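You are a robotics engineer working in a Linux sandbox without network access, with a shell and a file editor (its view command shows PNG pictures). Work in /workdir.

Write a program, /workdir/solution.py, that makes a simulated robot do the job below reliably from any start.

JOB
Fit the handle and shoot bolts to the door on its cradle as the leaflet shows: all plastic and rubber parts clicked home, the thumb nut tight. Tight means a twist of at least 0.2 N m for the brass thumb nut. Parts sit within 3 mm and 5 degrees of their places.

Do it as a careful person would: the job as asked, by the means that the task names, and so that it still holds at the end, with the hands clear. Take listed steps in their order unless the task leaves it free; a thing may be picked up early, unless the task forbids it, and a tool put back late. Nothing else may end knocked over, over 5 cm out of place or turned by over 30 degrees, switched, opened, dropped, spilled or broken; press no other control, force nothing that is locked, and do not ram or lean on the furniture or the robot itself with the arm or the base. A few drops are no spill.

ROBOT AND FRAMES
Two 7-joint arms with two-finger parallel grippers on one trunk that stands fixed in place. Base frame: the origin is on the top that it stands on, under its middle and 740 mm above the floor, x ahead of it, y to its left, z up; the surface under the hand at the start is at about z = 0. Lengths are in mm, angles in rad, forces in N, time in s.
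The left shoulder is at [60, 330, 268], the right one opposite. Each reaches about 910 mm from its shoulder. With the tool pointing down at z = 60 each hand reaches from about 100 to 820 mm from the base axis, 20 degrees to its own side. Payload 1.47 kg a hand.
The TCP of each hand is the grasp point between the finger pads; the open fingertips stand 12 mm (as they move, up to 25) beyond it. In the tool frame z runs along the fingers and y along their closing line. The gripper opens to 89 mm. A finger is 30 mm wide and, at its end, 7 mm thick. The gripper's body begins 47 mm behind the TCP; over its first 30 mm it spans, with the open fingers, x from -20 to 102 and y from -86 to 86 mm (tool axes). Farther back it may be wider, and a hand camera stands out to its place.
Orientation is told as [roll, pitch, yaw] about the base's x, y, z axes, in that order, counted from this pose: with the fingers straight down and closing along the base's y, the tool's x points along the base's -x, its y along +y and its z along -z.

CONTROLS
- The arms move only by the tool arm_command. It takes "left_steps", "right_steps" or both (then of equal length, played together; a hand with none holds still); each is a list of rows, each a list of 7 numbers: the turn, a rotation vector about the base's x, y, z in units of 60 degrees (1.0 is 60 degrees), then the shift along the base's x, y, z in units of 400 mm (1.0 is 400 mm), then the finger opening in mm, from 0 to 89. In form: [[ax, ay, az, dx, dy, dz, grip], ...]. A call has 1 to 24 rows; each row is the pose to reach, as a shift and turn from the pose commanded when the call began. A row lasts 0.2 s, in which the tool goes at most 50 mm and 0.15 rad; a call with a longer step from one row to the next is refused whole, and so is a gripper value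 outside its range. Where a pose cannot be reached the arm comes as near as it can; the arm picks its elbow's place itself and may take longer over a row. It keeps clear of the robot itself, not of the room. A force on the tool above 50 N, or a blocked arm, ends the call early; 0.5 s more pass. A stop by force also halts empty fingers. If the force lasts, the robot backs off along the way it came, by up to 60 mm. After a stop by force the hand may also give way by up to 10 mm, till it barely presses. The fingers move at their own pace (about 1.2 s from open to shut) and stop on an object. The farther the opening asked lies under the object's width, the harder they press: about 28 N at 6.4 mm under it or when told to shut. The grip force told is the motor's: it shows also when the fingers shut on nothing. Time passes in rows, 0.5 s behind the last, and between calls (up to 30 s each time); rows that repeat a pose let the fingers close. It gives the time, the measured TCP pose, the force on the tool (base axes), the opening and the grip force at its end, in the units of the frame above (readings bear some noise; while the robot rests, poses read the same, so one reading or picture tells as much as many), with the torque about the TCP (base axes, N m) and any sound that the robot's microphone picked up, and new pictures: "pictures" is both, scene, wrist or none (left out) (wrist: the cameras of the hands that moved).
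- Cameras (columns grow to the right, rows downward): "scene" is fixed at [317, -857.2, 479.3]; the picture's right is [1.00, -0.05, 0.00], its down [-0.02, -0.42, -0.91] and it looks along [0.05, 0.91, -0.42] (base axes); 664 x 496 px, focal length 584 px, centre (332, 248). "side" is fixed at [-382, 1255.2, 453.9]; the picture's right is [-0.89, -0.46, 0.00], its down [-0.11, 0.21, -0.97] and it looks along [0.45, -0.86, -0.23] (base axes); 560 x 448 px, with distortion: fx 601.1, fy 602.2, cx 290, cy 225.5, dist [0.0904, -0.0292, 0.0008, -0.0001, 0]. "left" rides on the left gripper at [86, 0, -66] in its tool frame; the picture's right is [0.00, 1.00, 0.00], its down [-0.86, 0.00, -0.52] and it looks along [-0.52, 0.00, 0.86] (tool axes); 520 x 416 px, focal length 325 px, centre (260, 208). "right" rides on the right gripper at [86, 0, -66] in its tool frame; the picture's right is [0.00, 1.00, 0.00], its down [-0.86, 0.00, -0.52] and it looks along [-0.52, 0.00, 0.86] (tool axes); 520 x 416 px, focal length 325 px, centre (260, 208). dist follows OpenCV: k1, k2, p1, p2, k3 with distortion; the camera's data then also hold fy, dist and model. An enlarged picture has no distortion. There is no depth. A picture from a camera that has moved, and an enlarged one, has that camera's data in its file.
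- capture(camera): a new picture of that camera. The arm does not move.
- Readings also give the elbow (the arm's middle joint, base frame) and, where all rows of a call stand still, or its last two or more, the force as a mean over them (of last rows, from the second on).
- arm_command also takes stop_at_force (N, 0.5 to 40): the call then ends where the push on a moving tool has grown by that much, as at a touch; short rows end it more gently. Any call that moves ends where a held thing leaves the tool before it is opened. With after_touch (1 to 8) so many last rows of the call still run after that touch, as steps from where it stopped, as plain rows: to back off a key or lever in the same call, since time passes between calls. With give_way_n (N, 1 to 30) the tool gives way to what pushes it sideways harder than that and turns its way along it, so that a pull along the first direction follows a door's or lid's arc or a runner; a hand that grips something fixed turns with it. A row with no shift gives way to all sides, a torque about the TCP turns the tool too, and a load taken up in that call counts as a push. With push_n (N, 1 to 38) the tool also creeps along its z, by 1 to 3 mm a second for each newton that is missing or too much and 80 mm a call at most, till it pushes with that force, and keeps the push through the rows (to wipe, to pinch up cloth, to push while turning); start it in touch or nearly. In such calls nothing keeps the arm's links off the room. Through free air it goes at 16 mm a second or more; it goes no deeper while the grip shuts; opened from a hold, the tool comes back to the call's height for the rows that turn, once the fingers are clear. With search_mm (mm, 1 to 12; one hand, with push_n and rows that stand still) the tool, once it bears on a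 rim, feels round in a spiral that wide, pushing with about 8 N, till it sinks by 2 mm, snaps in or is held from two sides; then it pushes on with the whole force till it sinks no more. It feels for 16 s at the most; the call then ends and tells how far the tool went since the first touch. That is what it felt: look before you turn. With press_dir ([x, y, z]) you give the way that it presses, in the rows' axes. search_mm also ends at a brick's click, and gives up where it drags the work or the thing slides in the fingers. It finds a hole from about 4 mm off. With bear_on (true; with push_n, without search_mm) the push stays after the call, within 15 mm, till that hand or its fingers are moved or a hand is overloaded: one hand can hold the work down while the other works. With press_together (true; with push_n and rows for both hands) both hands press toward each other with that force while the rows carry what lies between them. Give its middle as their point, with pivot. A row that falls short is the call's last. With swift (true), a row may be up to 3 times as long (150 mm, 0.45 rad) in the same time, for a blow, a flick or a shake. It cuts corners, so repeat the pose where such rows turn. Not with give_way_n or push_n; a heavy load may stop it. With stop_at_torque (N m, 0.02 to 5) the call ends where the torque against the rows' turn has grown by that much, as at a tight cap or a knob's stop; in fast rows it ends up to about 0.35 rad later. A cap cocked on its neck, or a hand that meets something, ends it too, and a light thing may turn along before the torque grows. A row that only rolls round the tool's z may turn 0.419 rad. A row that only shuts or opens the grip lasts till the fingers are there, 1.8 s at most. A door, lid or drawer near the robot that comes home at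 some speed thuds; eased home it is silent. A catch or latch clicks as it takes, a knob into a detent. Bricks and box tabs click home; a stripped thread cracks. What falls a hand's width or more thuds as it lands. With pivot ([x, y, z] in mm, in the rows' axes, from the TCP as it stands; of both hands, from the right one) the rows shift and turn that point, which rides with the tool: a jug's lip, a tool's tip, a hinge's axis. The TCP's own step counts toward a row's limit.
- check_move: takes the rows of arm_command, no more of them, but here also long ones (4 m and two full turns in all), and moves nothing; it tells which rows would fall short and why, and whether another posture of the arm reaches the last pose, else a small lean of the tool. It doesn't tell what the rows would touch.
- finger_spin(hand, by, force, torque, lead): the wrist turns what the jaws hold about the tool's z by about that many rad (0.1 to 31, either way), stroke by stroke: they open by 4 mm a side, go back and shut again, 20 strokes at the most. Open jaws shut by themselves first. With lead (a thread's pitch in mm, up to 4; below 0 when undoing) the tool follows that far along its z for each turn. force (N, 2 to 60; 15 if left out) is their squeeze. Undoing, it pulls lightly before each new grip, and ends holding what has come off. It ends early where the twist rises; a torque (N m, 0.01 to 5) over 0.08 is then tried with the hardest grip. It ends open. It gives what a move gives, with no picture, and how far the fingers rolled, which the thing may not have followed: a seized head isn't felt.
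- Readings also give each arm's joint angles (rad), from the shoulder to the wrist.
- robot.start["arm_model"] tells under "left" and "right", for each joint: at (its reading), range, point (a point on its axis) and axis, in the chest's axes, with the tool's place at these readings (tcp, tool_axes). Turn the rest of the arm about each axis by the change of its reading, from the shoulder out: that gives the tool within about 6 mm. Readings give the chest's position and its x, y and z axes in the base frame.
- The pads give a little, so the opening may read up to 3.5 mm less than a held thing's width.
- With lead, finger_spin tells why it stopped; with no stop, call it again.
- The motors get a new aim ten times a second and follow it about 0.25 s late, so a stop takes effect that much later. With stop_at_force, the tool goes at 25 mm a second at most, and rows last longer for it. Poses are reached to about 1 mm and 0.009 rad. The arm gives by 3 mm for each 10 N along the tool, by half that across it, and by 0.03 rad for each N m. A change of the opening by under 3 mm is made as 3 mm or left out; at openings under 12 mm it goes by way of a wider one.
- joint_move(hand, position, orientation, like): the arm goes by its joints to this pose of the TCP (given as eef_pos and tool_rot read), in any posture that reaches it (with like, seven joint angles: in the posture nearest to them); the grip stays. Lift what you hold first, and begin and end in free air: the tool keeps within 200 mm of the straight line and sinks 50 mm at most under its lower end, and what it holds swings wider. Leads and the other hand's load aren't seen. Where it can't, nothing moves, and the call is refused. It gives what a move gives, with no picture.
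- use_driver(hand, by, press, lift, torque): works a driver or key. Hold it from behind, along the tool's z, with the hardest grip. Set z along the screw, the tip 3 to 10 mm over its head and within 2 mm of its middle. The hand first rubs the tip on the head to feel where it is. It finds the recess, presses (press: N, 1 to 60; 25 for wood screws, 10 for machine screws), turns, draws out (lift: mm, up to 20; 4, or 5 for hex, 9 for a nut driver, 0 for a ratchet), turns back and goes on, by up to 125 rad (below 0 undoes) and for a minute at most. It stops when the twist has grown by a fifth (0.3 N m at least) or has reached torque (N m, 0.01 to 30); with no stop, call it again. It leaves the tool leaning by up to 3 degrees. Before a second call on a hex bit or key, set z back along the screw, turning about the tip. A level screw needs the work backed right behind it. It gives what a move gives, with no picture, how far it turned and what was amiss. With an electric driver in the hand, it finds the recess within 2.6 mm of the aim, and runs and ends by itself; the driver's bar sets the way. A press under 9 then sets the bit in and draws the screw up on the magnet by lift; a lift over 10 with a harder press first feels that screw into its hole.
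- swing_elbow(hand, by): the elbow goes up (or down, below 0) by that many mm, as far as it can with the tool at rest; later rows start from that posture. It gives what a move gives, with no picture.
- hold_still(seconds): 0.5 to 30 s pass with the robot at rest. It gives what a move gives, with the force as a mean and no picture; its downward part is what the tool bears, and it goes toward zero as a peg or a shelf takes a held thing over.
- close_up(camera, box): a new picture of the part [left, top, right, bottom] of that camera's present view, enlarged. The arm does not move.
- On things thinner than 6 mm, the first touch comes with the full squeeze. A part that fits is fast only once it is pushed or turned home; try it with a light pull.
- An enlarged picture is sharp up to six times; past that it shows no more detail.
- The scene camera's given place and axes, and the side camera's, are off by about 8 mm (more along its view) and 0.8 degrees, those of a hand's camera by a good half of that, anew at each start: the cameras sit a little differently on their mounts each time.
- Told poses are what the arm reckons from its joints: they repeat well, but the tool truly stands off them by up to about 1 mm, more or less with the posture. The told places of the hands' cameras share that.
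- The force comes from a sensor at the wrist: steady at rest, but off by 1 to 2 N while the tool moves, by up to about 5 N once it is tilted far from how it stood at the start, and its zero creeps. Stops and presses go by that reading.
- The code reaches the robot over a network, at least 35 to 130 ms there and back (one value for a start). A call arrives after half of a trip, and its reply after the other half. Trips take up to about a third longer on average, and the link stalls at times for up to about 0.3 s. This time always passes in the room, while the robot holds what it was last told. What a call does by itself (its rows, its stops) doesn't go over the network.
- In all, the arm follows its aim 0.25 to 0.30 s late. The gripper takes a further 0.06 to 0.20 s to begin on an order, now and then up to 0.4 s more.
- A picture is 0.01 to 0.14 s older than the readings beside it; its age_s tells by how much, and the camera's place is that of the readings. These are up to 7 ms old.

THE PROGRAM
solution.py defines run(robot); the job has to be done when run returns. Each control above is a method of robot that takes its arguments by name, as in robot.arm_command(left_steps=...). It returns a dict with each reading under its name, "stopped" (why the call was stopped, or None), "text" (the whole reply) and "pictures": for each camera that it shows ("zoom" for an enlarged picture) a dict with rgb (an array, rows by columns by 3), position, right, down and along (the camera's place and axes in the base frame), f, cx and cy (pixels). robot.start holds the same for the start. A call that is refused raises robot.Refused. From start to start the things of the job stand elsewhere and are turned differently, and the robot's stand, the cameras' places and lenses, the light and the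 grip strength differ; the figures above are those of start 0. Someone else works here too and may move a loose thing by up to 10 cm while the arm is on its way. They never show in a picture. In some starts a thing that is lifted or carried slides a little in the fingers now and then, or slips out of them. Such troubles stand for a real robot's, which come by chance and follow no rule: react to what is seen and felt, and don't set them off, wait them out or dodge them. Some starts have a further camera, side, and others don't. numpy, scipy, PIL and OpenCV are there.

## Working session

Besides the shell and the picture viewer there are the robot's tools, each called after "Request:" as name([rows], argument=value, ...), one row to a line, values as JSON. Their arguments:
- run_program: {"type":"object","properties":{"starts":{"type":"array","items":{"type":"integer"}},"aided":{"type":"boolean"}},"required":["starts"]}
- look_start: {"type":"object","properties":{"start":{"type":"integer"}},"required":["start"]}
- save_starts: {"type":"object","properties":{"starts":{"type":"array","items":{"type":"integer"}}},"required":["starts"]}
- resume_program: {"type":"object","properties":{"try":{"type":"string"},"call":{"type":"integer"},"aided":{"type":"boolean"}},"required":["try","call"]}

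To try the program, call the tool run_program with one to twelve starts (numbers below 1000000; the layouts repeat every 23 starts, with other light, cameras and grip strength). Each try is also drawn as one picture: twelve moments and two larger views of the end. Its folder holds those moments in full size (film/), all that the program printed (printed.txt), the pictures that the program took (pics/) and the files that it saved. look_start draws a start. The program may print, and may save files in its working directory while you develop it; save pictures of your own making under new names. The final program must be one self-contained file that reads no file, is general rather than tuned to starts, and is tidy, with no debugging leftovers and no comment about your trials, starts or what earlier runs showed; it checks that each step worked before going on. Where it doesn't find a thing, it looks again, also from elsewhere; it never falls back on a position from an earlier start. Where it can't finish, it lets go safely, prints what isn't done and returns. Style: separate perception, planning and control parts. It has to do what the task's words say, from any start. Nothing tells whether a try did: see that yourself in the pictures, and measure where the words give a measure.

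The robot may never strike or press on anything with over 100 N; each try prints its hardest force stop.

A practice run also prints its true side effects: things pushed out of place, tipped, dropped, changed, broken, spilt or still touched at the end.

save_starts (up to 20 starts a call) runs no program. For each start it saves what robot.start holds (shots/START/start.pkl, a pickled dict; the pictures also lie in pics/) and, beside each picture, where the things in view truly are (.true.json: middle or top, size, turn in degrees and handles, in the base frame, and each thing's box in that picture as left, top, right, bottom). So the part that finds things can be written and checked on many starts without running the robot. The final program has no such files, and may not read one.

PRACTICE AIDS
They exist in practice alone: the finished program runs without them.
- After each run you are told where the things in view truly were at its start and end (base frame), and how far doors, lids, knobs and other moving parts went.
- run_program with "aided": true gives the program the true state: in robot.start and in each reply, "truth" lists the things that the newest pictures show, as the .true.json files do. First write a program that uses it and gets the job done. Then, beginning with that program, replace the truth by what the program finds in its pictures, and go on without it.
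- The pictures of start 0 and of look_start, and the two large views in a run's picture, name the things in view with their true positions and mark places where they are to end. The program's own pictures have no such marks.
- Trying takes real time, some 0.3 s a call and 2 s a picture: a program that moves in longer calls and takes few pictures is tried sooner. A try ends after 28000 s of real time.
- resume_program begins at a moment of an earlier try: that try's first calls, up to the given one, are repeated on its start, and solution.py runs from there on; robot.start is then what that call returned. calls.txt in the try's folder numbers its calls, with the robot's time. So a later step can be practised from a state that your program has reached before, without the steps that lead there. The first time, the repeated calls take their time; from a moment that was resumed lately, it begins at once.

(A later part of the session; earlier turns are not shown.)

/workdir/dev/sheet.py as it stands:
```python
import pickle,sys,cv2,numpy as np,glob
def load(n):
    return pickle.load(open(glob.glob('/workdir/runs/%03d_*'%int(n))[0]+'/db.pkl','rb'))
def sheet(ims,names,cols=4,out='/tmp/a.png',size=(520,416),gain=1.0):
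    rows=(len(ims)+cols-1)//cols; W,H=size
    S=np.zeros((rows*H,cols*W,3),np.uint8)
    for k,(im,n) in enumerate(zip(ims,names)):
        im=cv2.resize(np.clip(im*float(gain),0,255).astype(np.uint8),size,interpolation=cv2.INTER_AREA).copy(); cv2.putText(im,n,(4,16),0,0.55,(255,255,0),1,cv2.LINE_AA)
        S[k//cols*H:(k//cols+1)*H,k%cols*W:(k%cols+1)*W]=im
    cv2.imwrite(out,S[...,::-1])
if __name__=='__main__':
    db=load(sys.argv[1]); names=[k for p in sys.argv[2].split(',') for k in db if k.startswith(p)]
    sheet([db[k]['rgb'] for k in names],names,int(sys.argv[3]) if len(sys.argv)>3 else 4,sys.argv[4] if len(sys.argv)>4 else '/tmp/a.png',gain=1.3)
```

View /workdir/runs/037_start33/film.png

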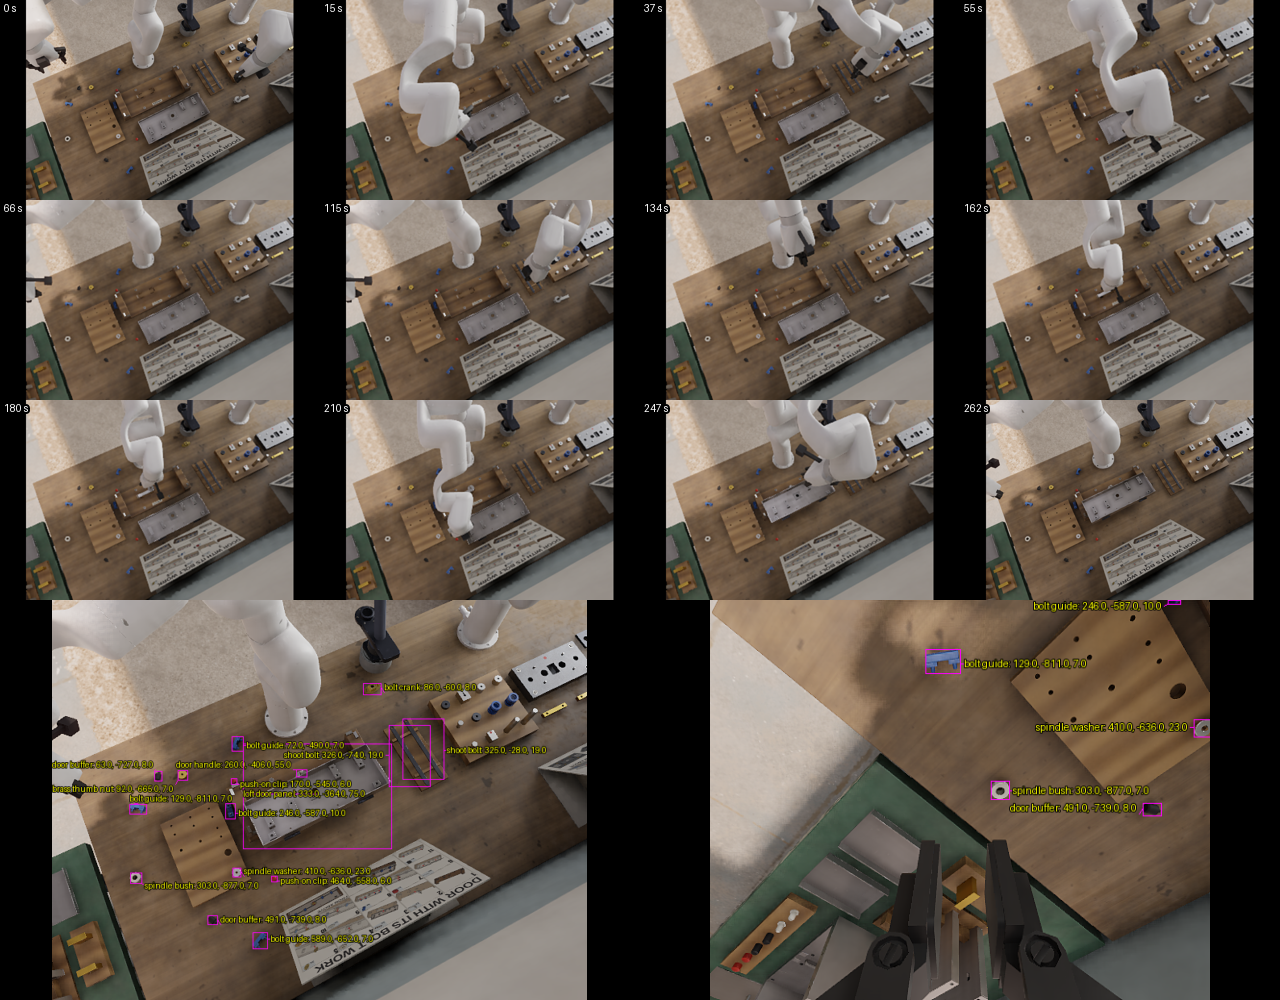

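```bash
cd /workdir && python dev/v.py 37 33 205 300 2 | cut -c1-420
```

```text
#128 t210.1 joint  r 454.0,-511.4,90.1 0.0,0.009,0.014 F-0.5,0.2,-0.1 g17.6/0
#129 t212.7 joint  l 507.3,651.6,340.9 -0.002,0.002,-0.483 F-0.3,-0.1,-0.8 g0.0/23
#130 t215.2 joint  l 642.5,233.9,343.4 -0.002,-0.002,-1.859 F0.0,-0.1,-0.8 g0.0/23
#131 t216.8 joint  l 447.8,-152.2,338.7 -0.003,-0.005,-3.136 F-0.4,-0.5,-0.8 g0.0/22
#132 t218.4 arm_c  l 450.1,-154.2,339.6 0.01,-0.012,-3.119 F-0.1,0.0,-0.9 g0.0/23
#133 t219.3 arm_c  l 448.8,-152.5,338.4 0.002,-0.009,-3.128 F-0.2,0.0,-0.9 g0.0/22
#134 t221.2 arm_c  l 449.0,-153.0,88.5 -0.002,-0.01,-3.129 F0.0,0.2,-0.9 g0.0/22
#135 t222.5 arm_c  l 449.1,-153.0,88.6 -0.002,-0.01,-3.127 F0.0,0.1,-0.8 g17.9/0 r 453.6,-511.5,89.9 0.0,0.009,0.014 F-0.4,0.3,-0.1 g17.6/0
  > fit Fit([450.6 -333.2 -0.6 y0.5 t0.5] s0.86 n292) f068
  > fit Fit([451.9 -333.6 -0.9 y0.7 t0.5] s0.70 n292) f069
#138 t226.1 arm_c {saf: 6} l 449.6,-154.1,29.9 -0.002,-0.01,-3.127 F0.0,0.0,-0.5 g17.9/0 r 454.1,-512.8,28.6 0.0,0.009,0.014 F-0.6,0.1,-0.1 g17.6/0
#139 t227.5 arm_c  l 449.3,-154.6,29.9 -0.002,-0.011,-3.131 F-0.4,0.2,-0.3 g1.9/24 r 454.0,-512.6,29.6 0.002,0.009,0.01 F-0.5,1.4,-0.1 g1.9/25
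#140 t228.5 arm_c  l 449.2,-154.7,41.9 0.0,-0.011,-3.131 F-0.7,0.1,-3.4 g1.9/25 r 454.0,-512.7,41.5 0.0,0.007,0.01 F0.0,0.1,-2.5 g1.9/24
#141 t230.1 arm_c  l 448.6,-154.4,142.5 0.0,-0.009,-3.131 F-0.4,-0.4,-3.8 g1.9/24 r 454.0,-512.4,142.0 0.002,0.009,0.012 F-0.2,0.6,-2.8 g1.9/24
#142 t231.9 arm_c  l 330.9,-183.0,143.0 -0.005,-0.002,-3.138 F-0.3,0.2,-0.6 g0.0/23 r 333.8,-541.4,141.9 -0.004,0.009,0.003 F-0.3,-1.3,-3.8 g4.5/27 STOP 6 (left hand): the held thing left the tool
#143 t234.2 arm_c {saf: 6} l 330.5,-182.4,112.8 -0.005,-0.004,-3.138 F-0.3,0.3,-0.2 g0.0/22 r 334.4,-541.7,110.1 -0.003,0.009,0.007 F-0.6,-0.3,-3.8 g2.6/25 STOP 9 (left hand): F
#144 t235.7 arm_c  l 330.5,-182.4,112.7 -0.005,-0.002,-3.138 F-0.2,0.0,-0.7 g17.9/0 r 334.5,-541.8,109.8 -0.002,0.009,0.007 F-0.6,0.2,-0.1 g17.9/0
#145 t236.9 arm_c  l 330.4,-182.3,182.8 -0.005,-0.002,-3.138 F0.0,0.0,-1.1 g17.9/0 r 334.0,-541.3,180.3 -0.003,0.009,0.007 F-0.3,0.3,-0.4 g17.9/0
237 the door met something on its way
#146 t238.1 arm_c  l 330.6,-182.4,247.3 -0.007,-0.001,-3.138 F-0.1,0.1,-0.8 g17.9/0
#147 t239.9 joint  l 599.0,191.4,278.5 -0.003,0.002,-1.796 F-0.4,-0.2,-0.6 g17.9/0
#148 t241.8 joint  l 522.7,595.7,303.7 -0.005,-0.003,-0.553 F0.0,0.2,-0.7 g17.9/0
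#149 t244.4 joint  l 170.6,824.9,330.1 0.004,0.0,0.784 F0.2,-0.4,-0.5 g17.9/0
#150 t245.2 arm_c  r 334.3,-541.6,210.1 -0.003,0.007,0.007 F-0.5,0.1,0.1 g17.9/0
#151 t247.3 joint  r 368.8,-340.5,430.9 -0.003,0.551,0.52 F-0.5,0.7,-0.1 g17.9/0
  > find_door Fit([338.1 -394.3 113.9 y0.6 t0.0] s0.14 n588) f070
  > best_fit Fit([332.1 -360.5 0.2 y-0.5 t0.5] s0.15 n434) f071
#156 t252.6 joint  r 290.2,-360.3,430.8 -0.002,0.548,3.136 F-0.2,-0.2,-0.3 g17.9/0
  > find_door Fit([336.5 -364.5 112.6 y-0.1 t0.1] s0.14 n665) f072
  > best_fit Fit([336.6 -364.8 112.7 y-0.1 t0.5] s0.15 n663) f073
#161 t257.1 joint  r 333.2,-318.6,430.7 -0.002,0.551,1.571 F-0.6,0.4,0.0 g17.9/0
  > find_door Fit([334.5 -361.7 111.2 y0.4 t0.1] s0.12 n494) f074
  > best_fit Fit([330.2 -360.7 0.2 y0.5 t0.3] s0.15 n343) f075
257 the door is lost from sight
#166 t260.3 joint  r 378.7,-552.8,382.9 -0.068,0.257,0.391 F-0.5,0.4,-0.2 g17.9/0
#167 t262.3 joint  r 169.9,-825.2,329.6 0.0,-0.004,-0.787 F-0.6,0.2,-0.3 g17.9/0
262 NOT DONE: lay the door on the cradle; click the bush home; put the crank on the spindle; put the shoot bolts on their pins; click the clips home; click the guides home; put the washer on; tighten the thumb nut; click the buffers home
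```

```bash
cd /workdir && cat dev/show.py; python dev/show.py 37 33 70 72 74; cat src/30_fit.py
```

```text
"""show.py RUN START n n n ...: sheet of overlay frames -> /tmp/a.png"""
from PIL import Image
import glob,sys
run,start=int(sys.argv[1]),sys.argv[2]
ims=[Image.open(glob.glob('/workdir/runs/%03d_start%s/f%03d_*'%(run,start,int(k)))[0]).resize((416,333)) for k in sys.argv[3:]]
c=min(len(ims),3 if len(ims)!=4 else 2); r=-(-len(ims)//c)
s=Image.new('RGB',(416*c,333*r))
for k,i in enumerate(ims): s.paste(i,((k%c)*416,(k//c)*333))
s.save('/tmp/a.png')
# ======================================================================================
# Perception
# ======================================================================================

class View:
    """A picture with its camera's pose, and the bodies of the hand that stand in its way."""

    def __init__(self, picture, camera, correction=None, blockers=None):
        self.camera = camera
        axes = np.c_[picture["right"], picture["down"], picture["along"]]
        self.told = pose(Rotation.from_matrix(axes).as_matrix(), picture["position"])
        self.pose = self.told if correction is None else self.told @ correction
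        self.f, self.centre = picture["f"], np.array([picture["cx"], picture["cy"]]) - 0.5
        self.rgb = picture["rgb"]
        self.size = np.array(self.rgb.shape[1::-1])
        self.blockers = blockers or Solids()
        self._blurred, self._fields = {}, {}

    @property
    def eye(self):
        return self.pose[:3, 3]

    def project(self, points):
        local = (points - self.eye) @ self.pose[:3, :3]
        return self.centre + self.f * local[..., :2] / np.maximum(local[..., 2:], 1e-3)

    def rays(self, pixels):
        flat = (np.atleast_2d(pixels) - self.centre) / self.f
        return unit(np.c_[flat, np.ones(len(flat))] @ self.pose[:3, :3].T)

    def on_level(self, pixels, z):
        rays = self.rays(pixels)
        return self.eye + rays * (z - self.eye[2]) / np.minimum(rays[:, 2:], -0.05)

    def covers(self, points, border=3):
        pixels = self.project(points)
        return ((pixels > border) & (pixels < self.size - 1 - border)).all(axis=-1)

    def pixel_size(self, point):
        return max(float((point - self.eye) @ self.pose[:3, 2]), 1.0) / self.f

    def colours(self, points, blur=0.8):
        """The colours at these points in space, from a picture smoothed over so many pixels."""
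        level = int(np.clip(round(2 * np.log2(blur / 0.8)), 0, 7))
        if level not in self._blurred:
            self._blurred[level] = cv2.GaussianBlur(self.rgb.astype(np.float32), (0, 0), 0.8 * 2 ** (level / 2))
        pixels = self.project(points).astype(np.float32).reshape(len(points), -1, 2)
        values = cv2.remap(self._blurred[level], pixels, None, cv2.INTER_LINEAR, borderMode=cv2.BORDER_REPLICATE)
        return values.reshape(*points.shape[:-1], 3)

    def shrunk(self, scale):
        """The picture at a smaller scale, and where the hand leaves it free."""
        size = np.maximum(np.round(self.size * scale).astype(int), 8)
        small = cv2.resize(self.rgb.astype(np.float32), size, interpolation=cv2.INTER_AREA)
        free = np.ones(small.shape[:2], np.uint8)
        for _, corners in self.blockers.bodies:
            outline = np.clip((self.project(corners) + 0.5) * size / self.size - 0.5, -1e4, 1e4)
            cv2.fillConvexPoly(free, cv2.convexHull(np.round(outline).astype(np.int32)), 0)
        return small, cv2.erode(free, np.ones((5, 5)))

    def edge_field(self, scale):
        """For each pixel of the shrunk picture, the edge there as a vector at twice its angle."""
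        scale = min(1.12 ** round(np.log(scale) / np.log(1.12)), 1.0)
        if scale not in self._fields:
            small, free = self.shrunk(scale)
            small = cv2.GaussianBlur(small, (0, 0), 0.7)
            slope = cv2.Sobel(small, -1, 1, 0) + 1j * cv2.Sobel(small, -1, 0, 1)
            field = np.square(slope).sum(axis=2) / np.square(8 * (small.mean(axis=2) + 50))
            field *= free / (np.abs(field) + 0.04 ** 2)
            self._fields[scale] = np.dstack([field.real, field.imag]).astype(np.float32)
        return self._fields[scale]


Fit = namedtuple("Fit", "pose score seen")
Fit.__doc__ = "A pose, the share of the edges in sight that the pictures confirm, and their count."


def edges_in_sight(shape, T, view, others=None):
    """Edge points of a shape at pose T that a view should show, with their tangents."""
    eye = apply(inverse(T), view.eye)
    points, tangents = shape.edges(eye)
    shown = ~shape.solids.hide(points, eye, -0.12)
    points, tangents = apply(T, points[shown]), tangents[shown] @ T[:3, :3].T
    shown = view.covers(points) & (np.abs((tangents * unit(points - view.eye)).sum(axis=1)) < 0.96)
    points, tangents = points[shown], tangents[shown]
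    shown = ~view.blockers.hide(points, view.eye, 0.4)
    if others is not None:
        shown &= ~others.hide(points, view.eye, -0.2)
    return points[shown], tangents[shown]


def find_edges(view, points, tangents, reach):
    """Looks across each edge point, within a reach, for the likeliest step in colour.

    Returns the directions looked in, the offsets found and how clear each step is (0 to 1).
    """
    pixel = view.pixel_size(points.mean(axis=0))
    pitch = max(reach / 8, 0.6 * pixel)
    half = max(int(round(reach / pitch)), 2) + 2
    offsets = np.arange(-half, half + 1) * pitch
    across = unit(np.cross(tangents, points - view.eye))
    along = np.array([-1.0, 0.0, 1.0]) * max(1.3 * pixel, 0.3)
    grid = (points[:, None, None] + offsets[None, :, None, None] * across[:, None, None]
            + along[None, None, :, None] * tangents[:, None, None])
    blur = max(0.8, 0.8 * pitch / pixel)
    colours = view.colours(grid, blur)
    profile = colours.mean(axis=2)
    slope = np.linalg.norm(profile[:, 2:] - profile[:, :-2], axis=2) / (2 * pitch / pixel)
    drift = np.linalg.norm(colours[:, 1:-1, 2] - colours[:, 1:-1, 0], axis=2) / (2 * along[2] / pixel)
    slope = np.maximum(slope - drift, 0) * np.hypot(blur, 1.0) / (profile[:, 1:-1].mean(axis=2) + 50)
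    peak = (slope[:, 1:-1] >= slope[:, :-2]) & (slope[:, 1:-1] > slope[:, 2:])
    clarity = slope[:, 1:-1] ** 2 / (slope[:, 1:-1] ** 2 + 0.045 ** 2)
    merit = peak * clarity * slope[:, 1:-1] ** 0.3 * np.exp(-(offsets[2:-2] / offsets[-3]) ** 2)
    rows, best = np.arange(len(points)), merit.argmax(axis=1)
    before, top, after = (slope[rows, best + k] for k in range(3))
    between = np.clip(0.5 * (before - after) / np.minimum(before - 2 * top + after, -1e-9), -0.5, 0.5)
    return across, offsets[2:-2][best] + between * pitch, (peak * clarity)[rows, best]


def fit(shape, T, views, slack, reaches=(3.0, 1.5, 0.8, 0.4), others=None, frame=None):
    """Moves a shape from pose T till its edges lie on those in the pictures.

    slack tells how far the pose may be off T: three turns, then three shifts, about and along
    the axes of a frame (if left out, those of the base frame, laid through the shape's origin).
    """
    start = frame = pose(position=T[:3, 3]) if frame is None else frame
    basis = np.kron(np.eye(2), start[:3, :3])
    prior = basis @ np.diag(1 / np.square(slack)) @ basis.T
    within, score, seen = inverse(frame) @ T, 0.0, 0
    for reach in np.repeat(reaches, 2):
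        found = []
        for view in views:
            points, tangents = edges_in_sight(shape, T, view, others)
            if len(points):
                floor = max(0.12, 0.6 * view.pixel_size(T[:3, 3]))
                found.append((points, *find_edges(view, points, tangents, reach), np.full(len(points), floor)))
        if sum(len(f[0]) for f in found) < 8:
            return Fit(T, 0.0, 0)
        points, across, offsets, clarity, floor = (np.concatenate(column) for column in zip(*found))
        jacobian = np.c_[np.cross(points - frame[:3, 3], across), across]
        drift, step = difference(frame, start), np.zeros(6)
        for share in (1.0, 0.6, 0.4, 0.3):
            scale = np.maximum(share * reach, floor)
            weights = clarity / (1 + ((offsets - jacobian @ step) / scale) ** 2) ** 2 / (2 * scale) ** 2
            weights *= min(1.0, 60 / len(points))  # the errors along an edge don't average out
            step = np.linalg.solve(jacobian.T @ (weights[:, None] * jacobian) + prior,
                                   jacobian.T @ (weights * offsets) - prior @ drift)
        frame = moved(frame, step)
        T = frame @ within
        misses = (offsets - jacobian @ step) / np.maximum(2 * floor, 0.35)
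        score, seen = float(np.mean(clarity * np.exp(-misses ** 2))), len(points)
    return Fit(T, score, seen)


def grid(centre, half_x, half_y, cell):
    """Level points around a centre."""
    xs, ys = (np.arange(-round(half / cell), round(half / cell) + 1) * cell for half in (half_x, half_y))
    return np.stack(np.meshgrid(xs, ys, [0.0]), axis=-1).reshape(-1, 3) + centre


def search(shape, guesses, view, shifts, cell, count):
    """Tries a shape at each guessed pose with each shift; gives the poses that match a view best."""
    field = view.edge_field(view.pixel_size(guesses[0][:3, 3] + shifts.mean(axis=0)) / cell)
    scale = np.array(field.shape[1::-1]) / view.size
    lens = np.c_[np.r_[np.diag(view.f * scale), [(0, 0)]], np.r_[(view.centre + 0.5) * scale - 0.5, 1]]
    lens = lens @ view.pose[:3, :3].T
    batches = np.array_split((shifts @ lens.T).astype(np.float32), len(shifts) // 600 + 1)
    matches = []
    for T in guesses:
        eye = apply(inverse(T), view.eye)
        points, tangents = shape.edges(eye)
        chosen = np.linspace(0, len(points) - 1, min(len(points), 200)).astype(int)
        chosen = chosen[~shape.solids.hide(points[chosen], eye, -0.12)]
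        points, tangents = apply(T, points[chosen]), tangents[chosen] @ T[:3, :3].T
        along = (view.project(points + tangents) - view.project(points)) @ (1, 1j)
        weights = -along ** 2 / (np.abs(along) + 1e-6) / np.abs(along).sum()
        weights = np.c_[weights.real, weights.imag].ravel().astype(np.float32)
        seen, scores = (lens @ (points - view.eye).T).astype(np.float32), []
        for batch in batches:
            u, v, w = (seen[k] + batch[:, k:k + 1] for k in range(3))
            scores.append(cv2.remap(field, u / w, v / w, cv2.INTER_NEAREST).reshape(len(batch), -1) @ weights)
        scores = np.concatenate(scores)
        for _ in range(min(count, 3)):
            best = scores.argmax()
            matches.append((scores[best], shifted(T, shifts[best])))
            good = np.flatnonzero(scores > 0.3 * scores[best])
            scores[good[np.abs(shifts[good] - shifts[best]).max(axis=1) < 8 * cell]] = -1
    corners, distinct = shape.solids.corners[::5], []
    for score, T in sorted(matches, key=lambda match: -match[0]):
        if score < 0 or len(distinct) == count:
            break
        if all(np.abs(apply(T, corners) - apply(other, corners)).max() > 5 * cell for other in distinct):
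            distinct.append(T)
    return distinct


def mount_from(sightings):
    """How a camera truly sits on its hand, from (view, pose) sightings of a thing flat on the bench.

    Gives the thing's pose as well, and by how many mm the sightings disagree.
    """
    def misfits(p):
        correction, thing = pose(turn(p[:3]), p[3:6]), at(p[6], p[7], 0, p[8])
        errors = [difference(view.told @ correction @ inverse(view.pose) @ T, thing) for view, T in sightings]
        return np.r_[np.ravel(np.array(errors) / (0.004, 0.004, 0.002, 0.5, 0.5, 0.7)), p[:3] / 0.01, p[3:6] / 8]

    T = sightings[0][1]
    solution = least_squares(misfits, np.r_[np.zeros(6), T[:2, 3], yaw_of(T)], loss="soft_l1", x_scale="jac")
    p, spread = solution.x, np.abs(solution.fun[:-6].reshape(-1, 6)[:, 3:]).max() * 0.6
    return pose(turn(p[:3]), p[3:6]), at(*p[6:8], 0, p[8]), spread


def mount_correction(sightings):
    """The same from sightings of the door, which is fitted anew in each view from where they all put it."""
    views = [view for view, _ in sightings]
    for reaches in ((3, 1.5, 0.8), *[(2, 1, 0.6)] * 3):
        correction, door, _ = mount_from(sightings)
        for view in views:
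            view.pose = view.told @ correction
        fits = [fit(DOOR, door, [view], (0.006, 0.006, 0.006, 1.5, 1.5, 1.5), reaches) for view in views]
        sightings = [(view, found.pose) for view, found in zip(views, fits)]
    correction, door, spread = mount_from(sightings)
    return correction, door, spread if sorted(found.score for found in fits)[-3] > 0.42 else np.inf
```

View /tmp/a.png

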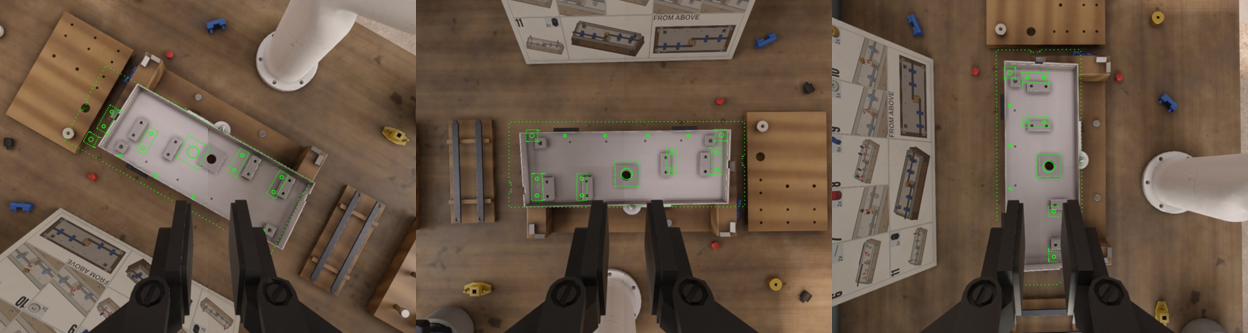

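```bash
cd /workdir && cat src/35_bench.py
```

```text
FLAT = (0.001, 0.001, 0.05, 6, 6, 0.5)
RESTING = (0.015, 0.015, 0.2, 3, 3, 0.2)
FREE = (0.3, 0.3, 0.3, 4, 4, 4)


def tones(colours):
    """Redness, yellowness and lightness, on scales that don't depend on the exposure."""
    red, green, blue = np.moveaxis(np.log(colours + 5.0), -1, 0)
    return np.stack([red - green, green - blue, np.log(colours.mean(axis=-1) + 5)], axis=-1)


def outline_share(kind, T, view, others=None):
    """The share of a part's outline along which a view shows its colour inside and another outside."""
    points, tangents = edges_in_sight(kind.shape, T, view, others)
    step = unit(np.cross(tangents, points - view.eye)) * max(1.0, 2.3 * view.pixel_size(T[:3, 3]))
    body = kind.shape.solids.placed(T)
    ahead, behind = (body.hide(2 * (points + k * step) - view.eye, view.eye) for k in (1, -1))
    rim = ahead != behind
    if rim.sum() < 6:
        return 0.0
    inward = np.where(ahead[rim, None], step[rim], -step[rim])
    inside, outside = (tones(view.colours(points[rim] + k * inward)) for k in (1, -1))
    distinct = np.linalg.norm(inside - outside, axis=1) > 0.13
    inside[:, 2] -= outside[:, 2]
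    return float(np.mean(distinct & np.all((inside > kind.colour.low) & (inside < kind.colour.high), axis=1)))


def blobs(kind, view, count):
    """Pixels where something of a part's size and colour stands out from its ground, the clearest first."""
    cell = kind.radius / 6
    small, free = view.shrunk(min(view.pixel_size(view.on_level(view.size / 2, 10)[0]) / cell, 1.0))
    ground = cv2.medianBlur(np.clip(small, 0, 255).astype(np.uint8), 25)
    tone = tones(cv2.GaussianBlur(small, (0, 0), 1.6))
    tone[..., 2] -= tones(ground)[..., 2]
    fits = np.all((tone > np.subtract(kind.colour.low, 0.08)) & (tone < np.add(kind.colour.high, 0.08)), axis=2)
    tone[..., :2] -= tones(ground)[..., :2]
    response = np.maximum(tone @ kind.colour.contrast, 0).astype(np.float32) * fits
    response = (cv2.GaussianBlur(response, (0, 0), 2.0) - cv2.GaussianBlur(response, (0, 0), 6.0)) * free
    rows, columns = np.nonzero((response > 0.07) & (response == cv2.dilate(response, np.ones((9, 9)))))
    order = np.argsort(-response[rows, columns])[:count]
    return (np.c_[columns, rows][order] + 0.5) * view.size / small.shape[1::-1] - 0.5


def best_fit(shape, poses, views, slack, reaches, others=None):
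    fits = [fit(shape, T, views, slack, reaches, others) for T in poses]
    return max(fits, key=lambda f: f.score * f.seen / (f.seen + 25), default=Fit(np.eye(4), 0.0, 0))


def likeliest(kind, poses, views, slack, reaches, others):
    """Of the fits of a part that begin at some poses, the one that edges, colour and room bear out best."""
    def weight(found):
        share = np.mean([outline_share(kind, found.pose, view, others) for view in views])
        sunk = np.mean(others.clearance(apply(found.pose, kind.shape.points)) < -1.5)
        shown = found.seen / (found.seen + 2 * kind.radius * len(views))
        return found.score * (0.6 + share) * shown * max(1 - 5 * sunk, 0.6)

    return max((fit(kind.shape, T, views, slack, reaches, others) for T in poses), key=weight)


def find_flat(shape, views, centre, half_x, half_y, yaws, others=None, cell=3.0):
    """Looks in a region of the bench for a thing that stands flat."""
    poses = []
    for view in views:
        shifts = grid((0, 0, 0), half_x, half_y, cell)
        shifts = shifts[view.covers(shifts + centre, -100)]
        if len(shifts):
            poses += search(shape, [at(*centre, yaw) for yaw in yaws], view, shifts, cell, 2)
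    return best_fit(shape, poses, views, FLAT, (2 * cell, cell, 1.5, 0.8), others)


def find_door(view, centre, half_x, half_y):
    """Looks for the door around a point, allowing for a camera that sits off its told place."""
    guesses = [at(*centre, yaw) for yaw in np.arange(-4, 5) * 0.05]
    poses = search(DOOR, guesses, view, grid((0, 0, 0), half_x, half_y, 4.0), 4.0, 2)
    return best_fit(DOOR, poses, [view], (0.03, 0.03, 0.05, 8, 8, 15), (8, 5, 3, 1.5, 0.8))


def door_misfit(T, seat):
    """How far any point of the door is from its place, along any axis."""
    return np.abs(apply(T, DOOR.points) - apply(seat, DOOR.points)).max()


def guesses_at(kind, rests, view, pixel, ground):
    """Poses of a part whose middle shows at a pixel, for each way to lie on the ground."""
    step = min(0.26, 5 / kind.radius)
    placed = [(T, view.on_level(pixel, ground + apply(T, kind.middle)[2])[0]) for T in rests]
    return [shifted(spun, (x, y, ground)) for T, (x, y, _) in placed for spun in kind.spun(T, step)]


def merit(kind, T, views, others):
    """How well the views that show a place bear out a part there, by its edges and by its colour."""
    marks, others = [(0.0, 1e-3)], others.near(apply(T, kind.middle), kind.radius + 100)
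    for view in views:
        if view.covers(apply(T, kind.middle)):
            poses = search(kind.shape, [T], view, grid((0, 0, 0), 7, 7, 1.0), 1.0, 1)
            found = best_fit(kind.shape, poses, [view], RESTING, (1.5,), others)
            share = outline_share(kind, found.pose, view, others)
            marks.append((found.score * share * min(found.seen / 70, 1), found.seen))
    marks, weights = np.transpose(marks)
    return float(np.average(marks, weights=weights))


def pose_from_one(kind, hint, view, others):
    """The pose of a part that lies in a usual way near a hinted pose, from a close view."""
    cell, poses = max(kind.radius / 40, 0.7), [hint]
    pixel, shifts = view.project(apply(hint, kind.middle)), grid((0, 0, 0), 18 * cell, 18 * cell, cell)
    levels, counts = np.unique(others.level_under(apply(hint, kind.shape.points) + 8 * Z).round(), return_counts=True)
    for ground in levels[np.argsort(-counts)[:3]]:
        poses += search(kind.shape, guesses_at(kind, kind.rests, view, pixel, ground), view, shifts, cell, 3)
    return likeliest(kind, poses, [view], RESTING, (3, 1.5, 0.8, 0.4), others)


def pose_from_two(kind, hints, views, others):
    """The pose of a part that lies in any way near the first of some hinted poses, from two close views."""
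    point, cell = apply(hints[0], kind.middle), max(kind.radius / 30, 0.7)
    tilts = np.radians({BOLT: (0, 6, 12, 20), WASHER: (0, 15, 30, 45)}.get(kind, np.arange(0, 181, 22.5)))
    rests = [kind.lying(tilt, azimuth) for tilt in tilts for azimuth in (
        np.arange(0, 2 * PI / kind.folds, 0.45 / max(np.sin(tilt), 0.05)) if kind.folds else [PI / 2])]
    guesses = [shifted(T, point - apply(T, kind.middle))
               for rest in rests for T in kind.spun(rest, min(0.26, 7 / kind.radius))]
    poses = list(hints)
    for first, second in (views, views[::-1]):
        ray = unit(point - first.eye)
        along = (np.arange(-25, 26)[:, None, None] * cell * ray + grid((0, 0, 0), cell, cell, cell)).reshape(-1, 3)
        for T in search(kind.shape, guesses, first, grid((0, 0, 0), 12 * cell, 12 * cell, cell), cell, 6):
            poses += search(kind.shape, [T], second, along, cell, 1)
    return likeliest(kind, poses, views, FREE, (4 * cell, 2.5 * cell, 1.5 * cell, 0.5), others)


def pose_in_hand(kind, T, tool, view):
    """The pose of a held part that was gripped at T, but may have slid between the fingers.

    One view hardly tells how far off the part is, so a slide is taken to go down and out of the fingers.
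    """
    closing, ray = tool[:3, 1], T[:3, 3] - view.eye
    ray = unit(ray - (ray @ closing) * closing)
    pads = pose(np.c_[np.cross(closing, ray), closing, ray], apply(tool, (0, 0, 18)))
    fall = unit(tool[:3, 2] - Z) @ pads[:3, :3]

    def slide(distance_seen):
        """The shift, in the axes of the pads, that shows as so long across the view."""
        beyond = max(distance_seen * np.sign(fall[0]) - 1.3, 0)
        return np.array([distance_seen, 0, beyond * fall[2] / max(abs(fall[0]), 0.5)])

    def settle(guess, turning):
        found = fit(kind.shape, guess, [view], (0.015, turning, 0.015, 1.5, 1, 1.2), (2.5, 1.2, 0.5),
                    frame=pose(pads[:3, :3], (guess @ inverse(T) @ pads)[:3, 3]))
        shift = (inverse(pads) @ found.pose @ inverse(T) @ pads)[:3, 3]
        return found._replace(pose=shifted(found.pose, (slide(shift[0])[2] - shift[2]) * ray))

    def weight(found):
        way = distance(found.pose @ inverse(T) @ pads, pads)
        share = outline_share(kind, found.pose, view)
        return found.score * np.sqrt(found.seen) * (0.6 + share) / (1 + (way / 25) ** 2)

    firm = settle(T, 0.008)
    if firm.score > 0.55 and kind.misfit(firm.pose, T) < 1.8:
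        return firm
    guesses = [pads @ pose(turn(a * Y), aside * Y) @ inverse(pads) @ T
               for a in np.arange(-8, 9) * 0.08 for aside in (-1.2, 0, 1.2)]
    shifts = np.array([slide(way) for way in np.arange(-14, 15) * 0.7]) @ pads[:3, :3].T
    slid = max((settle(guess, 0.1) for guess in [firm.pose] + search(kind.shape, guesses, view, shifts, 0.7, 5)),
               key=weight)
    return slid if weight(slid) > 1.2 * weight(firm) else firm


def seat_as_seen(seat, anchor, views, others):
    """A seat, shifted to where the views show the thing that it belongs to."""
    def shift(found):
        return (found.pose @ inverse(anchor.pose) @ seat - seat)[:3, 3] * (1, 1, 0)

    slack = (0.002, 0.002, 0.01 if anchor.kind is None else 0.03, 1.5, 1.5, 0.3)
    fits = [fit(anchor.shape, shifted(anchor.pose, aside), views, slack, (2, 1, 0.4), others)
            for aside in grid((0, 0, 0), 2.4, 2.4, 2.4)]
    found = max(fits, key=lambda f: f.score * f.seen / (f.seen + 25) / (1 + (np.linalg.norm(shift(f)) / 5) ** 2))
    trusted = found.score > 0.3 and found.seen > 20 and np.linalg.norm(shift(found)) < 6
    return shifted(seat, shift(found)) if trusted else seat


class Thing:
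    """A shape at a pose. A part has a kind, and is loose till it is fitted."""

    def __init__(self, shape, T, kind=None, score=1.0):
        self.shape, self.pose, self.kind, self.score = shape, T, kind, score
        self.loose = kind is not None
        self.views = []  # close views that show the part where it is now
        self.failures = 0

    @property
    def middle(self):
        return apply(self.pose, self.kind.middle if self.kind else (0, 0, 0))

    @property
    def solids(self):
        return self.shape.solids.placed(self.pose)


def lies_over(thing, part):
    """Whether a part lies on the cradle or in the door, as the thing may be, or close to where the door is held."""
    return bool(np.all(np.abs(apply(inverse(thing.pose), part.middle)[:2]) < (76, 196)))


class Bench:
    """What is known of the things on the bench."""

    def __init__(self):
        self.clear()

    def clear(self):
        self.things, self.dismissed = [], []
        self.door = self.cradle = self.board = None
        self.foreign = robot_room() + unexplored_room()

    def add(self, *arguments):
        self.things.append(Thing(*arguments))
        return self.things[-1]

    def fitted(self, kind):
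        return [t for t in self.things if t.kind is kind and not t.loose]

    def sightings(self, kind):
        """The loose parts of a kind that may be there, the surest first."""
        return sorted((t for t in self.things if t.kind is kind and t.loose), key=lambda t: -t.score)

    def loose(self, kinds=KINDS):
        """The surest sightings, as many of each kind as are still to be fitted."""
        return [t for kind in kinds for t in self.sightings(kind)[:kind.count - len(self.fitted(kind))]]

    def solids(self, without=(), loose=True):
        things = [t for t in self.things if not t.loose] + (self.loose() if loose else [])
        return Solids(body for t in things if t not in without for body in t.solids.bodies) + self.foreign

    def in_work_place(self, points):
        """Which points lie on this job's stretch of the bench, clear of the things that aren't part of it."""
        offsets = points[:, 1] - self.cradle.pose[1, 3]
        clear = self.foreign.clearance(points * (1, 1, 0) + 10 * Z) > 4
        return clear & (offsets > -610) & (offsets < 520) & (points[:, 0] > -40)

    def dismiss(self, part):
        self.things.remove(part)
        self.dismissed.append(part)

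    def _rivals(self, kind, middle):
        """The sightings that can't be true if a part of this kind has its middle there."""
        return [t for t in self.things if t.kind and (t.kind is kind or max(kind.radius, t.kind.radius) < 35)
                and np.linalg.norm(t.middle - middle) < 0.6 * min(kind.radius + t.kind.radius, 50)]

    def drop_doubles(self, part):
        doubles = [t for t in self._rivals(part.kind, part.middle) if t.loose and t is not part and t.score < 0.5]
        doubles += [t for t in self.sightings(part.kind) if t is not part and np.linalg.norm(t.middle - part.middle) < 8]
        self.things = [t for t in self.things if t not in doubles]

    def _on_mark(self, point):
        """Whether a label or a hole lies there that can pass for a part."""
        marks = [apply(self.cradle.pose, (59, y, 0)) for y in range(-24, 25, 12)]
        marks += [apply(self.door.pose, (SPINDLE_X, 0, 0))]
        marks += [apply(self.board.pose, (30, 54, 0))] if self.board else []
        return any(np.linalg.norm((mark - point)[:2]) < 13 for mark in marks)

    def note(self, kind, T, views, others):
        """Takes a sighting of a part, unless something surer is known to be there."""
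        middle = apply(T, kind.middle)
        usual = abs(T[2, 2] - kind.rests[0][2, 2]) < 0.2
        doubts = sum(t.kind is kind and np.linalg.norm(t.middle - middle) < 15 for t in self.dismissed)
        score = merit(kind, T, views, others) * (1.0 if usual else 0.75) * 0.5 ** (doubts + self._on_mark(middle))
        rivals = self._rivals(kind, middle)
        if score > 0.17 and all(t.loose and t.score < score for t in rivals):
            self.things = [t for t in self.things if t not in rivals]
            self.add(kind.shape, T, kind, score)

    def find_fixtures(self, views):
        """Finds the things that stand still around the cradle."""
        x, y, _ = self.cradle.pose[:3, 3]
        self.foreign = robot_room() + next_bench_room().placed(at(y=y))
        square, others = (-0.05, 0, 0.05), self.solids()
        for centre, half_y in (((570, y - 40, 0), 200), ((540, y + 800, 0), 250)):
            found = find_flat(LEAFLET, views, centre, 90, half_y, np.arange(-3, 4) * 0.04, cell=4.0)
            if found.score > 0.3:
                self.foreign += LEAFLET.solids.placed(found.pose)
            else:
                self.foreign += LEAFLET.solids.placed(at(530, centre[1]))
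        found = find_flat(OTHER_KIT, views, (x + 30, y + 600, 0), 120, 170, square)
        if found.score > 0.35:
            self.foreign += other_kit_room().placed(found.pose)
        found = find_flat(BOARD, views, (x + 20, y - 320, 0), 100, 120, square, others)
        if found.score > 0.3:
            self.board = self.add(BOARD, found.pose)
        found = find_flat(RACK, views, (330, y + 310, 0), 230, 120, np.arange(-12, 13) * 0.05, others)
        if found.score > 0.3:
            self.add(RACK, found.pose)

    def _blob_poses(self, kind, view, fixed):
        """Poses of a small part that may explain the spots of its colour in a view."""
        raised, tried = fixed.placed(at(z=6)), 0
        for pixel in blobs(kind, view, 60):
            point = raised.first_hit(view.on_level(pixel, 6), view.eye)
            known = [t for t in self.things if t.kind and t.score > 0.55
                     and np.linalg.norm(view.project(t.middle) - pixel) * view.pixel_size(t.middle) < 11]
            if known or not self.in_work_place(point)[0] or tried >= kind.count + 7:
                continue
            tried, cell = tried + 1, max(view.pixel_size(point[0]), 0.9)
            near = fixed.near(point[0], 110)
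            guesses = guesses_at(kind, kind.rests, view, pixel, near.level_under(point[0]))
            poses = search(kind.shape, guesses, view, grid((0, 0, 0), kind.radius / 2, kind.radius / 2, cell), cell, 3)
            yield best_fit(kind.shape, poses, [view], RESTING, (2.5, 1.2), near)

    def _edge_poses(self, kind, view, fixed, levels, rests):
        """Poses of a part that match the edges anywhere in a view."""
        cell = float(np.clip(kind.radius / 10, 1.2, 3.0))
        corners = view.on_level(view.size * np.array([(0.5, 0.5), (0, 0), (1, 1)]), 0)
        half = min(np.linalg.norm(corners[1:] - corners[0], axis=1).max(), 450)
        coarse = grid(corners[0], half, half, 5 * cell)
        coarse = coarse[self.in_work_place(coarse)]
        ground = fixed.level_under(coarse + 90 * Z)
        for level in levels:
            shifts = coarse[(np.abs(ground - level) < 13) & view.covers(coarse + level * Z, 5)] - corners[0]
            shifts = (shifts[:, None] + grid((0, 0, 0), 2 * cell, 2 * cell, cell)).reshape(-1, 3)
            guesses = [shifted(T, corners[0] + level * Z)
                       for rest in rests for T in kind.spun(rest, 2 * cell / kind.radius)]
            for T in search(kind.shape, guesses, view, shifts, cell, 2 * kind.count + 2) if len(shifts) else ():
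                yield fit(kind.shape, T, [view], (0.02, 0.02, 0.1, 6, 6, 0.5), (2 * cell, cell, 1.2), fixed)

    def scan(self, views, kinds, thorough=False):
        """Notes the loose parts of these kinds that the views show."""
        fixed = self.solids(loose=False)
        for rack in [t for t in self.things if t.shape is RACK and BOLT in kinds]:
            for y in (-23, 23):
                poses = [rack.pose @ at(0, y, 17.1, yaw) @ at(-BOLT.middle[0]) for yaw in (0, PI)]
                self.note(BOLT, best_fit(BOLT.shape, poses, views, FLAT, (5, 3, 1.5, 0.8)).pose, views, fixed)
        for kind, view in itertools.product(kinds, views):
            wanting = len([t for t in self.loose([kind]) if t.score > 0.4]) + len(self.fitted(kind)) < kind.count
            fits = [self._blob_poses(kind, view, fixed)] if kind in SMALL_KINDS else []
            if wanting and thorough:
                levels = (0, 17, CRADLE_TOP + 20) if kind is BOLT else (0, BOARD_TOP, CRADLE_TOP + 2)
                fits.append(self._edge_poses(kind, view, fixed, levels, kind.rests))
            elif wanting and not fits:
                fits.append(self._edge_poses(kind, view, fixed, (17 if kind is BOLT else 0,), kind.rests[:1]))
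            for found in itertools.chain(*fits):
                if found.score > 0.3 and found.seen > 25:
                    self.note(kind, found.pose, views, fixed)
```

```bash
cd /workdir && sed -n 1,296p src/20_shapes.py | grep -n "DOOR\|CRADLE" ; sed -n '/^DOOR/,/^RACK/p' src/20_shapes.py | head -70; cat dev/lib.py | head -80; cat dev/force.py dev/resume.py
```

```text
8:CRADLE_FLOOR, CRADLE_TOP, BOARD_TOP = 12.0, 52.0, 14.0
23:    s = Shape(5.0).box(-74.8, 74.8, -199.7, 199.7, 0, CRADLE_FLOOR, "top")
25:        s.box(-74.8, 74.8, 160 * k, 194.8 * k, CRADLE_FLOOR, CRADLE_TOP)
27:            s.cylinder(6.6, CRADLE_FLOOR, 13.2, 57 * j, 75 * k, "top", 8)
29:            s.join(corner, at(65.6 * j, 169.7 * k, CRADLE_TOP, (j - 1) * PI / 2))
30:            s.join(corner, at(56 * j, 180.6 * k, CRADLE_TOP, k * PI / 2))
32:            s.join(nest, at(SPINDLE_X + 9.4 * k, y, CRADLE_FLOOR, (k - 1) * PI / 2))
33:    s.join(nest, at(SPINDLE_X, 12.3, CRADLE_FLOOR, PI / 2))
34:    s.join(nest, at(SPINDLE_X, -80.3, CRADLE_FLOOR, -PI / 2))
36:    return s.outline(rectangle(52.6, 65.8, -28, 28), CRADLE_FLOOR + 0.1)
251:DOOR, CRADLE, BOARD = door_shape(), cradle_shape(), board_shape()
DOOR, CRADLE, BOARD = door_shape(), cradle_shape(), board_shape()
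RACK, LEAFLET, OTHER_KIT = rack_shape(), leaflet_shape(), other_kit_shape()
import glob,pickle,sys,json
for _f in sorted(glob.glob('/workdir/src/*.py')): exec(compile(open(_f).read(),_f,'exec'))
sys.path.insert(0,'/workdir/dev')
from sheet import load,sheet
np.set_printoptions(precision=2,suppress=True,linewidth=170)
def draw(view,items,scale=1,others=None):
    im=cv2.resize(np.clip(view.rgb,0,255).astype(np.uint8),None,fx=scale,fy=scale,interpolation=cv2.INTER_CUBIC).copy()
    for shape,T in items:
        P,t=edges_in_sight(shape,T,view,others)
        for u in view.project(P): cv2.circle(im,tuple(int(v) for v in ((u+.5)*scale-.5)*16),10,(0,255,0),-1,cv2.LINE_AA,4)
    return im
def tri(obs):
    A=np.zeros((3,3));b=np.zeros(3)
    for v,u in obs:
        d=v.rays(np.array(u,float))[0];M=np.eye(3)-np.outer(d,d);A+=M;b+=M@v.eye
    return np.linalg.solve(A,b)
def measure(build,dims,free,T,groups,slack,reaches=(2,1,.6,.4,.3),corr=None,others=None,perview=0,verbose=True):
    """fit dims+pose (+ per-hand camera corrections)"""
    dims=dict(dims); T0=T; hands=list(corr) if corr else []
    nv=len(groups); n=6+len(free)+6*len(hands)+(3*nv if perview else 0); off=np.zeros((nv,3))
    for reach in np.repeat(reaches,3):
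        S=build(**dims); S2=[build(**{**dims,k:dims[k]+1e-4}) for k in free]
        J=[];r=[];w=[];fl=[]
        for iv,v in enumerate(groups):
            if corr and v.hand in corr: v.pose=v.told@corr[v.hand]
            Tv=shifted(T,off[iv])
            eye=apply(inverse(Tv),v.eye); P,t=S.edges(eye)
            Pw=apply(Tv,P); tw=t@T[:3,:3].T
            ok=~S.solids.hide(P,eye,-.12)&v.covers(Pw)&~v.blockers.hide(Pw,v.eye,1)&(np.abs((tw*unit(Pw-v.eye)).sum(1))<.96)
            if others is not None: ok&=~others.hide(Pw,v.eye,-.2)
            if not ok.any(): continue
            a,o,c=find_edges(v,Pw[ok],tw[ok],reach)
            j=np.zeros((ok.sum(),n)); j[:,:6]=np.c_[np.cross(Pw[ok]-T[:3,3],a),a]
            for k,s2 in enumerate(S2):
                P2=s2.edges(eye)[0]
                if len(P2)==len(P): j[:,6+k]=(((P2-P)[ok]@T[:3,:3].T)*a).sum(1)/1e-4
            if corr and v.hand in corr:
                k=6+len(free)+6*hands.index(v.hand); R=v.pose[:3,:3]
                j[:,k:k+6]=-np.c_[np.cross(Pw[ok]-v.eye,a)@R,a@R]
            if perview: k=n-3*nv+3*iv; j[:,k:k+3]=a
            J.append(j);r.append(o);w.append(c);fl.append(np.full(len(o),max(.08,.5*v.pixel_size(T[:3,3]))))
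        J=np.vstack(J);r=np.concatenate(r);c=np.concatenate(w);fl=np.concatenate(fl)
        pr=np.r_[1/np.square(slack),np.full(len(free),.3),np.tile([1e2]*3+[.01]*3,len(hands)),np.full(3*nv if perview else 0,1/(perview or 1)**2)]
        dr=np.zeros(n); dr[:6]=difference(T,T0)
        if perview: dr[n-3*nv:]=off.ravel()
        st=np.zeros(n)
        for sh in (1,.6,.4,.3):
            sc=np.maximum(sh*reach,fl); W=c/(1+((r-J@st)/sc)**2)**2/(2*sc)**2
            st=np.linalg.solve(J.T@(W[:,None]*J)+np.diag(pr),J.T@(W*r)-pr*dr)
        T=moved(T,st[:6])
        for k,f in enumerate(free): dims[f]+=st[6+k]
        for i,h in enumerate(hands):
            k=6+len(free)+6*i; corr[h]=corr[h]@pose(turn(st[k:k+3]),st[k+3:k+6])
        if perview: off+=st[n-3*nv:].reshape(-1,3)
    res=r-J@st
    if verbose:
        print('pose',T[:3,3],np.degrees(turn_vector(T[:3,:3])),'score %.2f'%np.mean(c*np.exp(-(res/.35)**2)),'medres %.3f'%np.median(np.abs(res[c>.5])))
        print({k:round(float(dims[k]),2) for k in free})
        for h in hands: print(h,np.degrees(turn_vector(corr[h][:3,:3])),corr[h][:3,3])
        if perview: print('off',off.round(2).tolist())
    return T,dims,off
def views(db,prefix,corr=None):
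    out=[]
    for k,p in db.items():
        if k.startswith(prefix) and k[len(prefix):].lstrip('_').replace('_','').lstrip('-').isdigit() or k==prefix:
            v=View(p,corr[p['hand']] if corr else None); v.hand=p['hand']; v.name=k; v.tool=pose(p['pose'][1],p['pose'][0]); v.p=p
            b=Shape(50).box(-17,17,43,75,-50,13).box(-17,17,-75,-43,-50,13); v.blockers=b.solids.placed(v.tool); out.append(v)
    return out
def readlog(run,start=None):
    d=glob.glob('/workdir/runs/%03d_start%s'%(run,'*' if start is None else start))[0]; out=[]
    with open(d+'/log.pkl','rb') as f:
        while True:
            try: n,kw,r=pickle.load(f)
            except EOFError: return out
            out.append((n,kw,r))
def unpack(r):
    return dict(r,pictures={k:dict(p,rgb=cv2.imdecode(p['rgb'],1)) for k,p in r['pictures'].items()})
class Replay:
    class Refused(Exception): pass
    class End(BaseException): pass
_place=Worker.place
def _fplace(self,grip,berths=()):
    if self.load[1].kind is HANDLE and grip.berth.anchor and not getattr(self,'_f1',0):
        self._f1=1; print('FORCED handle error'); grip=grip._replace(part=shifted(grip.part,-4.5*Y), tool=shifted(grip.tool,-4.5*Y))
    return _place(self,grip,berths)
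Worker.place=_fplace
_cd=Fitter.carry_door
def _fcd(self,home,seat):
    if not getattr(self,'_f2',0):
        self._f2=1; print('FORCED door error'); seat=shifted(seat,4.5*Y)
    return _cd(self,home,seat)
Fitter.carry_door=_fcd
# serves the first calls of an earlier try from its log, then goes on with the live robot
import pickle as _pk2, json as _js
class _Hybrid:
    def __init__(s,live):
        cfg=_js.load(open('/workdir/dev/resume.json')); s.live=live; s.Refused=live.Refused; s.n=0; s.log=[]
        with open('/workdir/runs/%s/log.pkl'%cfg['try'],'rb') as f:
            while len(s.log)<=cfg['call']: s.log.append(_pk2.load(f))
        s.start=s.un(s.log[0][2])
    def un(s,r): return dict(r,pictures={k:dict(p,rgb=cv2.imdecode(p['rgb'],1)) for k,p in r['pictures'].items()})
    def __getattr__(s,name):
        def call(**kw):
            s.n+=1
            if s.n>=len(s.log): return getattr(s.live,name)(**kw)
            n,k,r=s.log[s.n]
            if n!=name: raise RuntimeError('call %d: %s but log has %s'%(s.n,name,n))
            if name=='joint_move' and np.abs(np.subtract(k['position'],kw['position'])).max()>3: print('DIVERGES',s.n,k['position'],kw['position'])
            if isinstance(r,str): raise s.Refused(r)
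            return s.un(r)
        return call
_run0=run
def run(robot): _run0(_Hybrid(robot))
```

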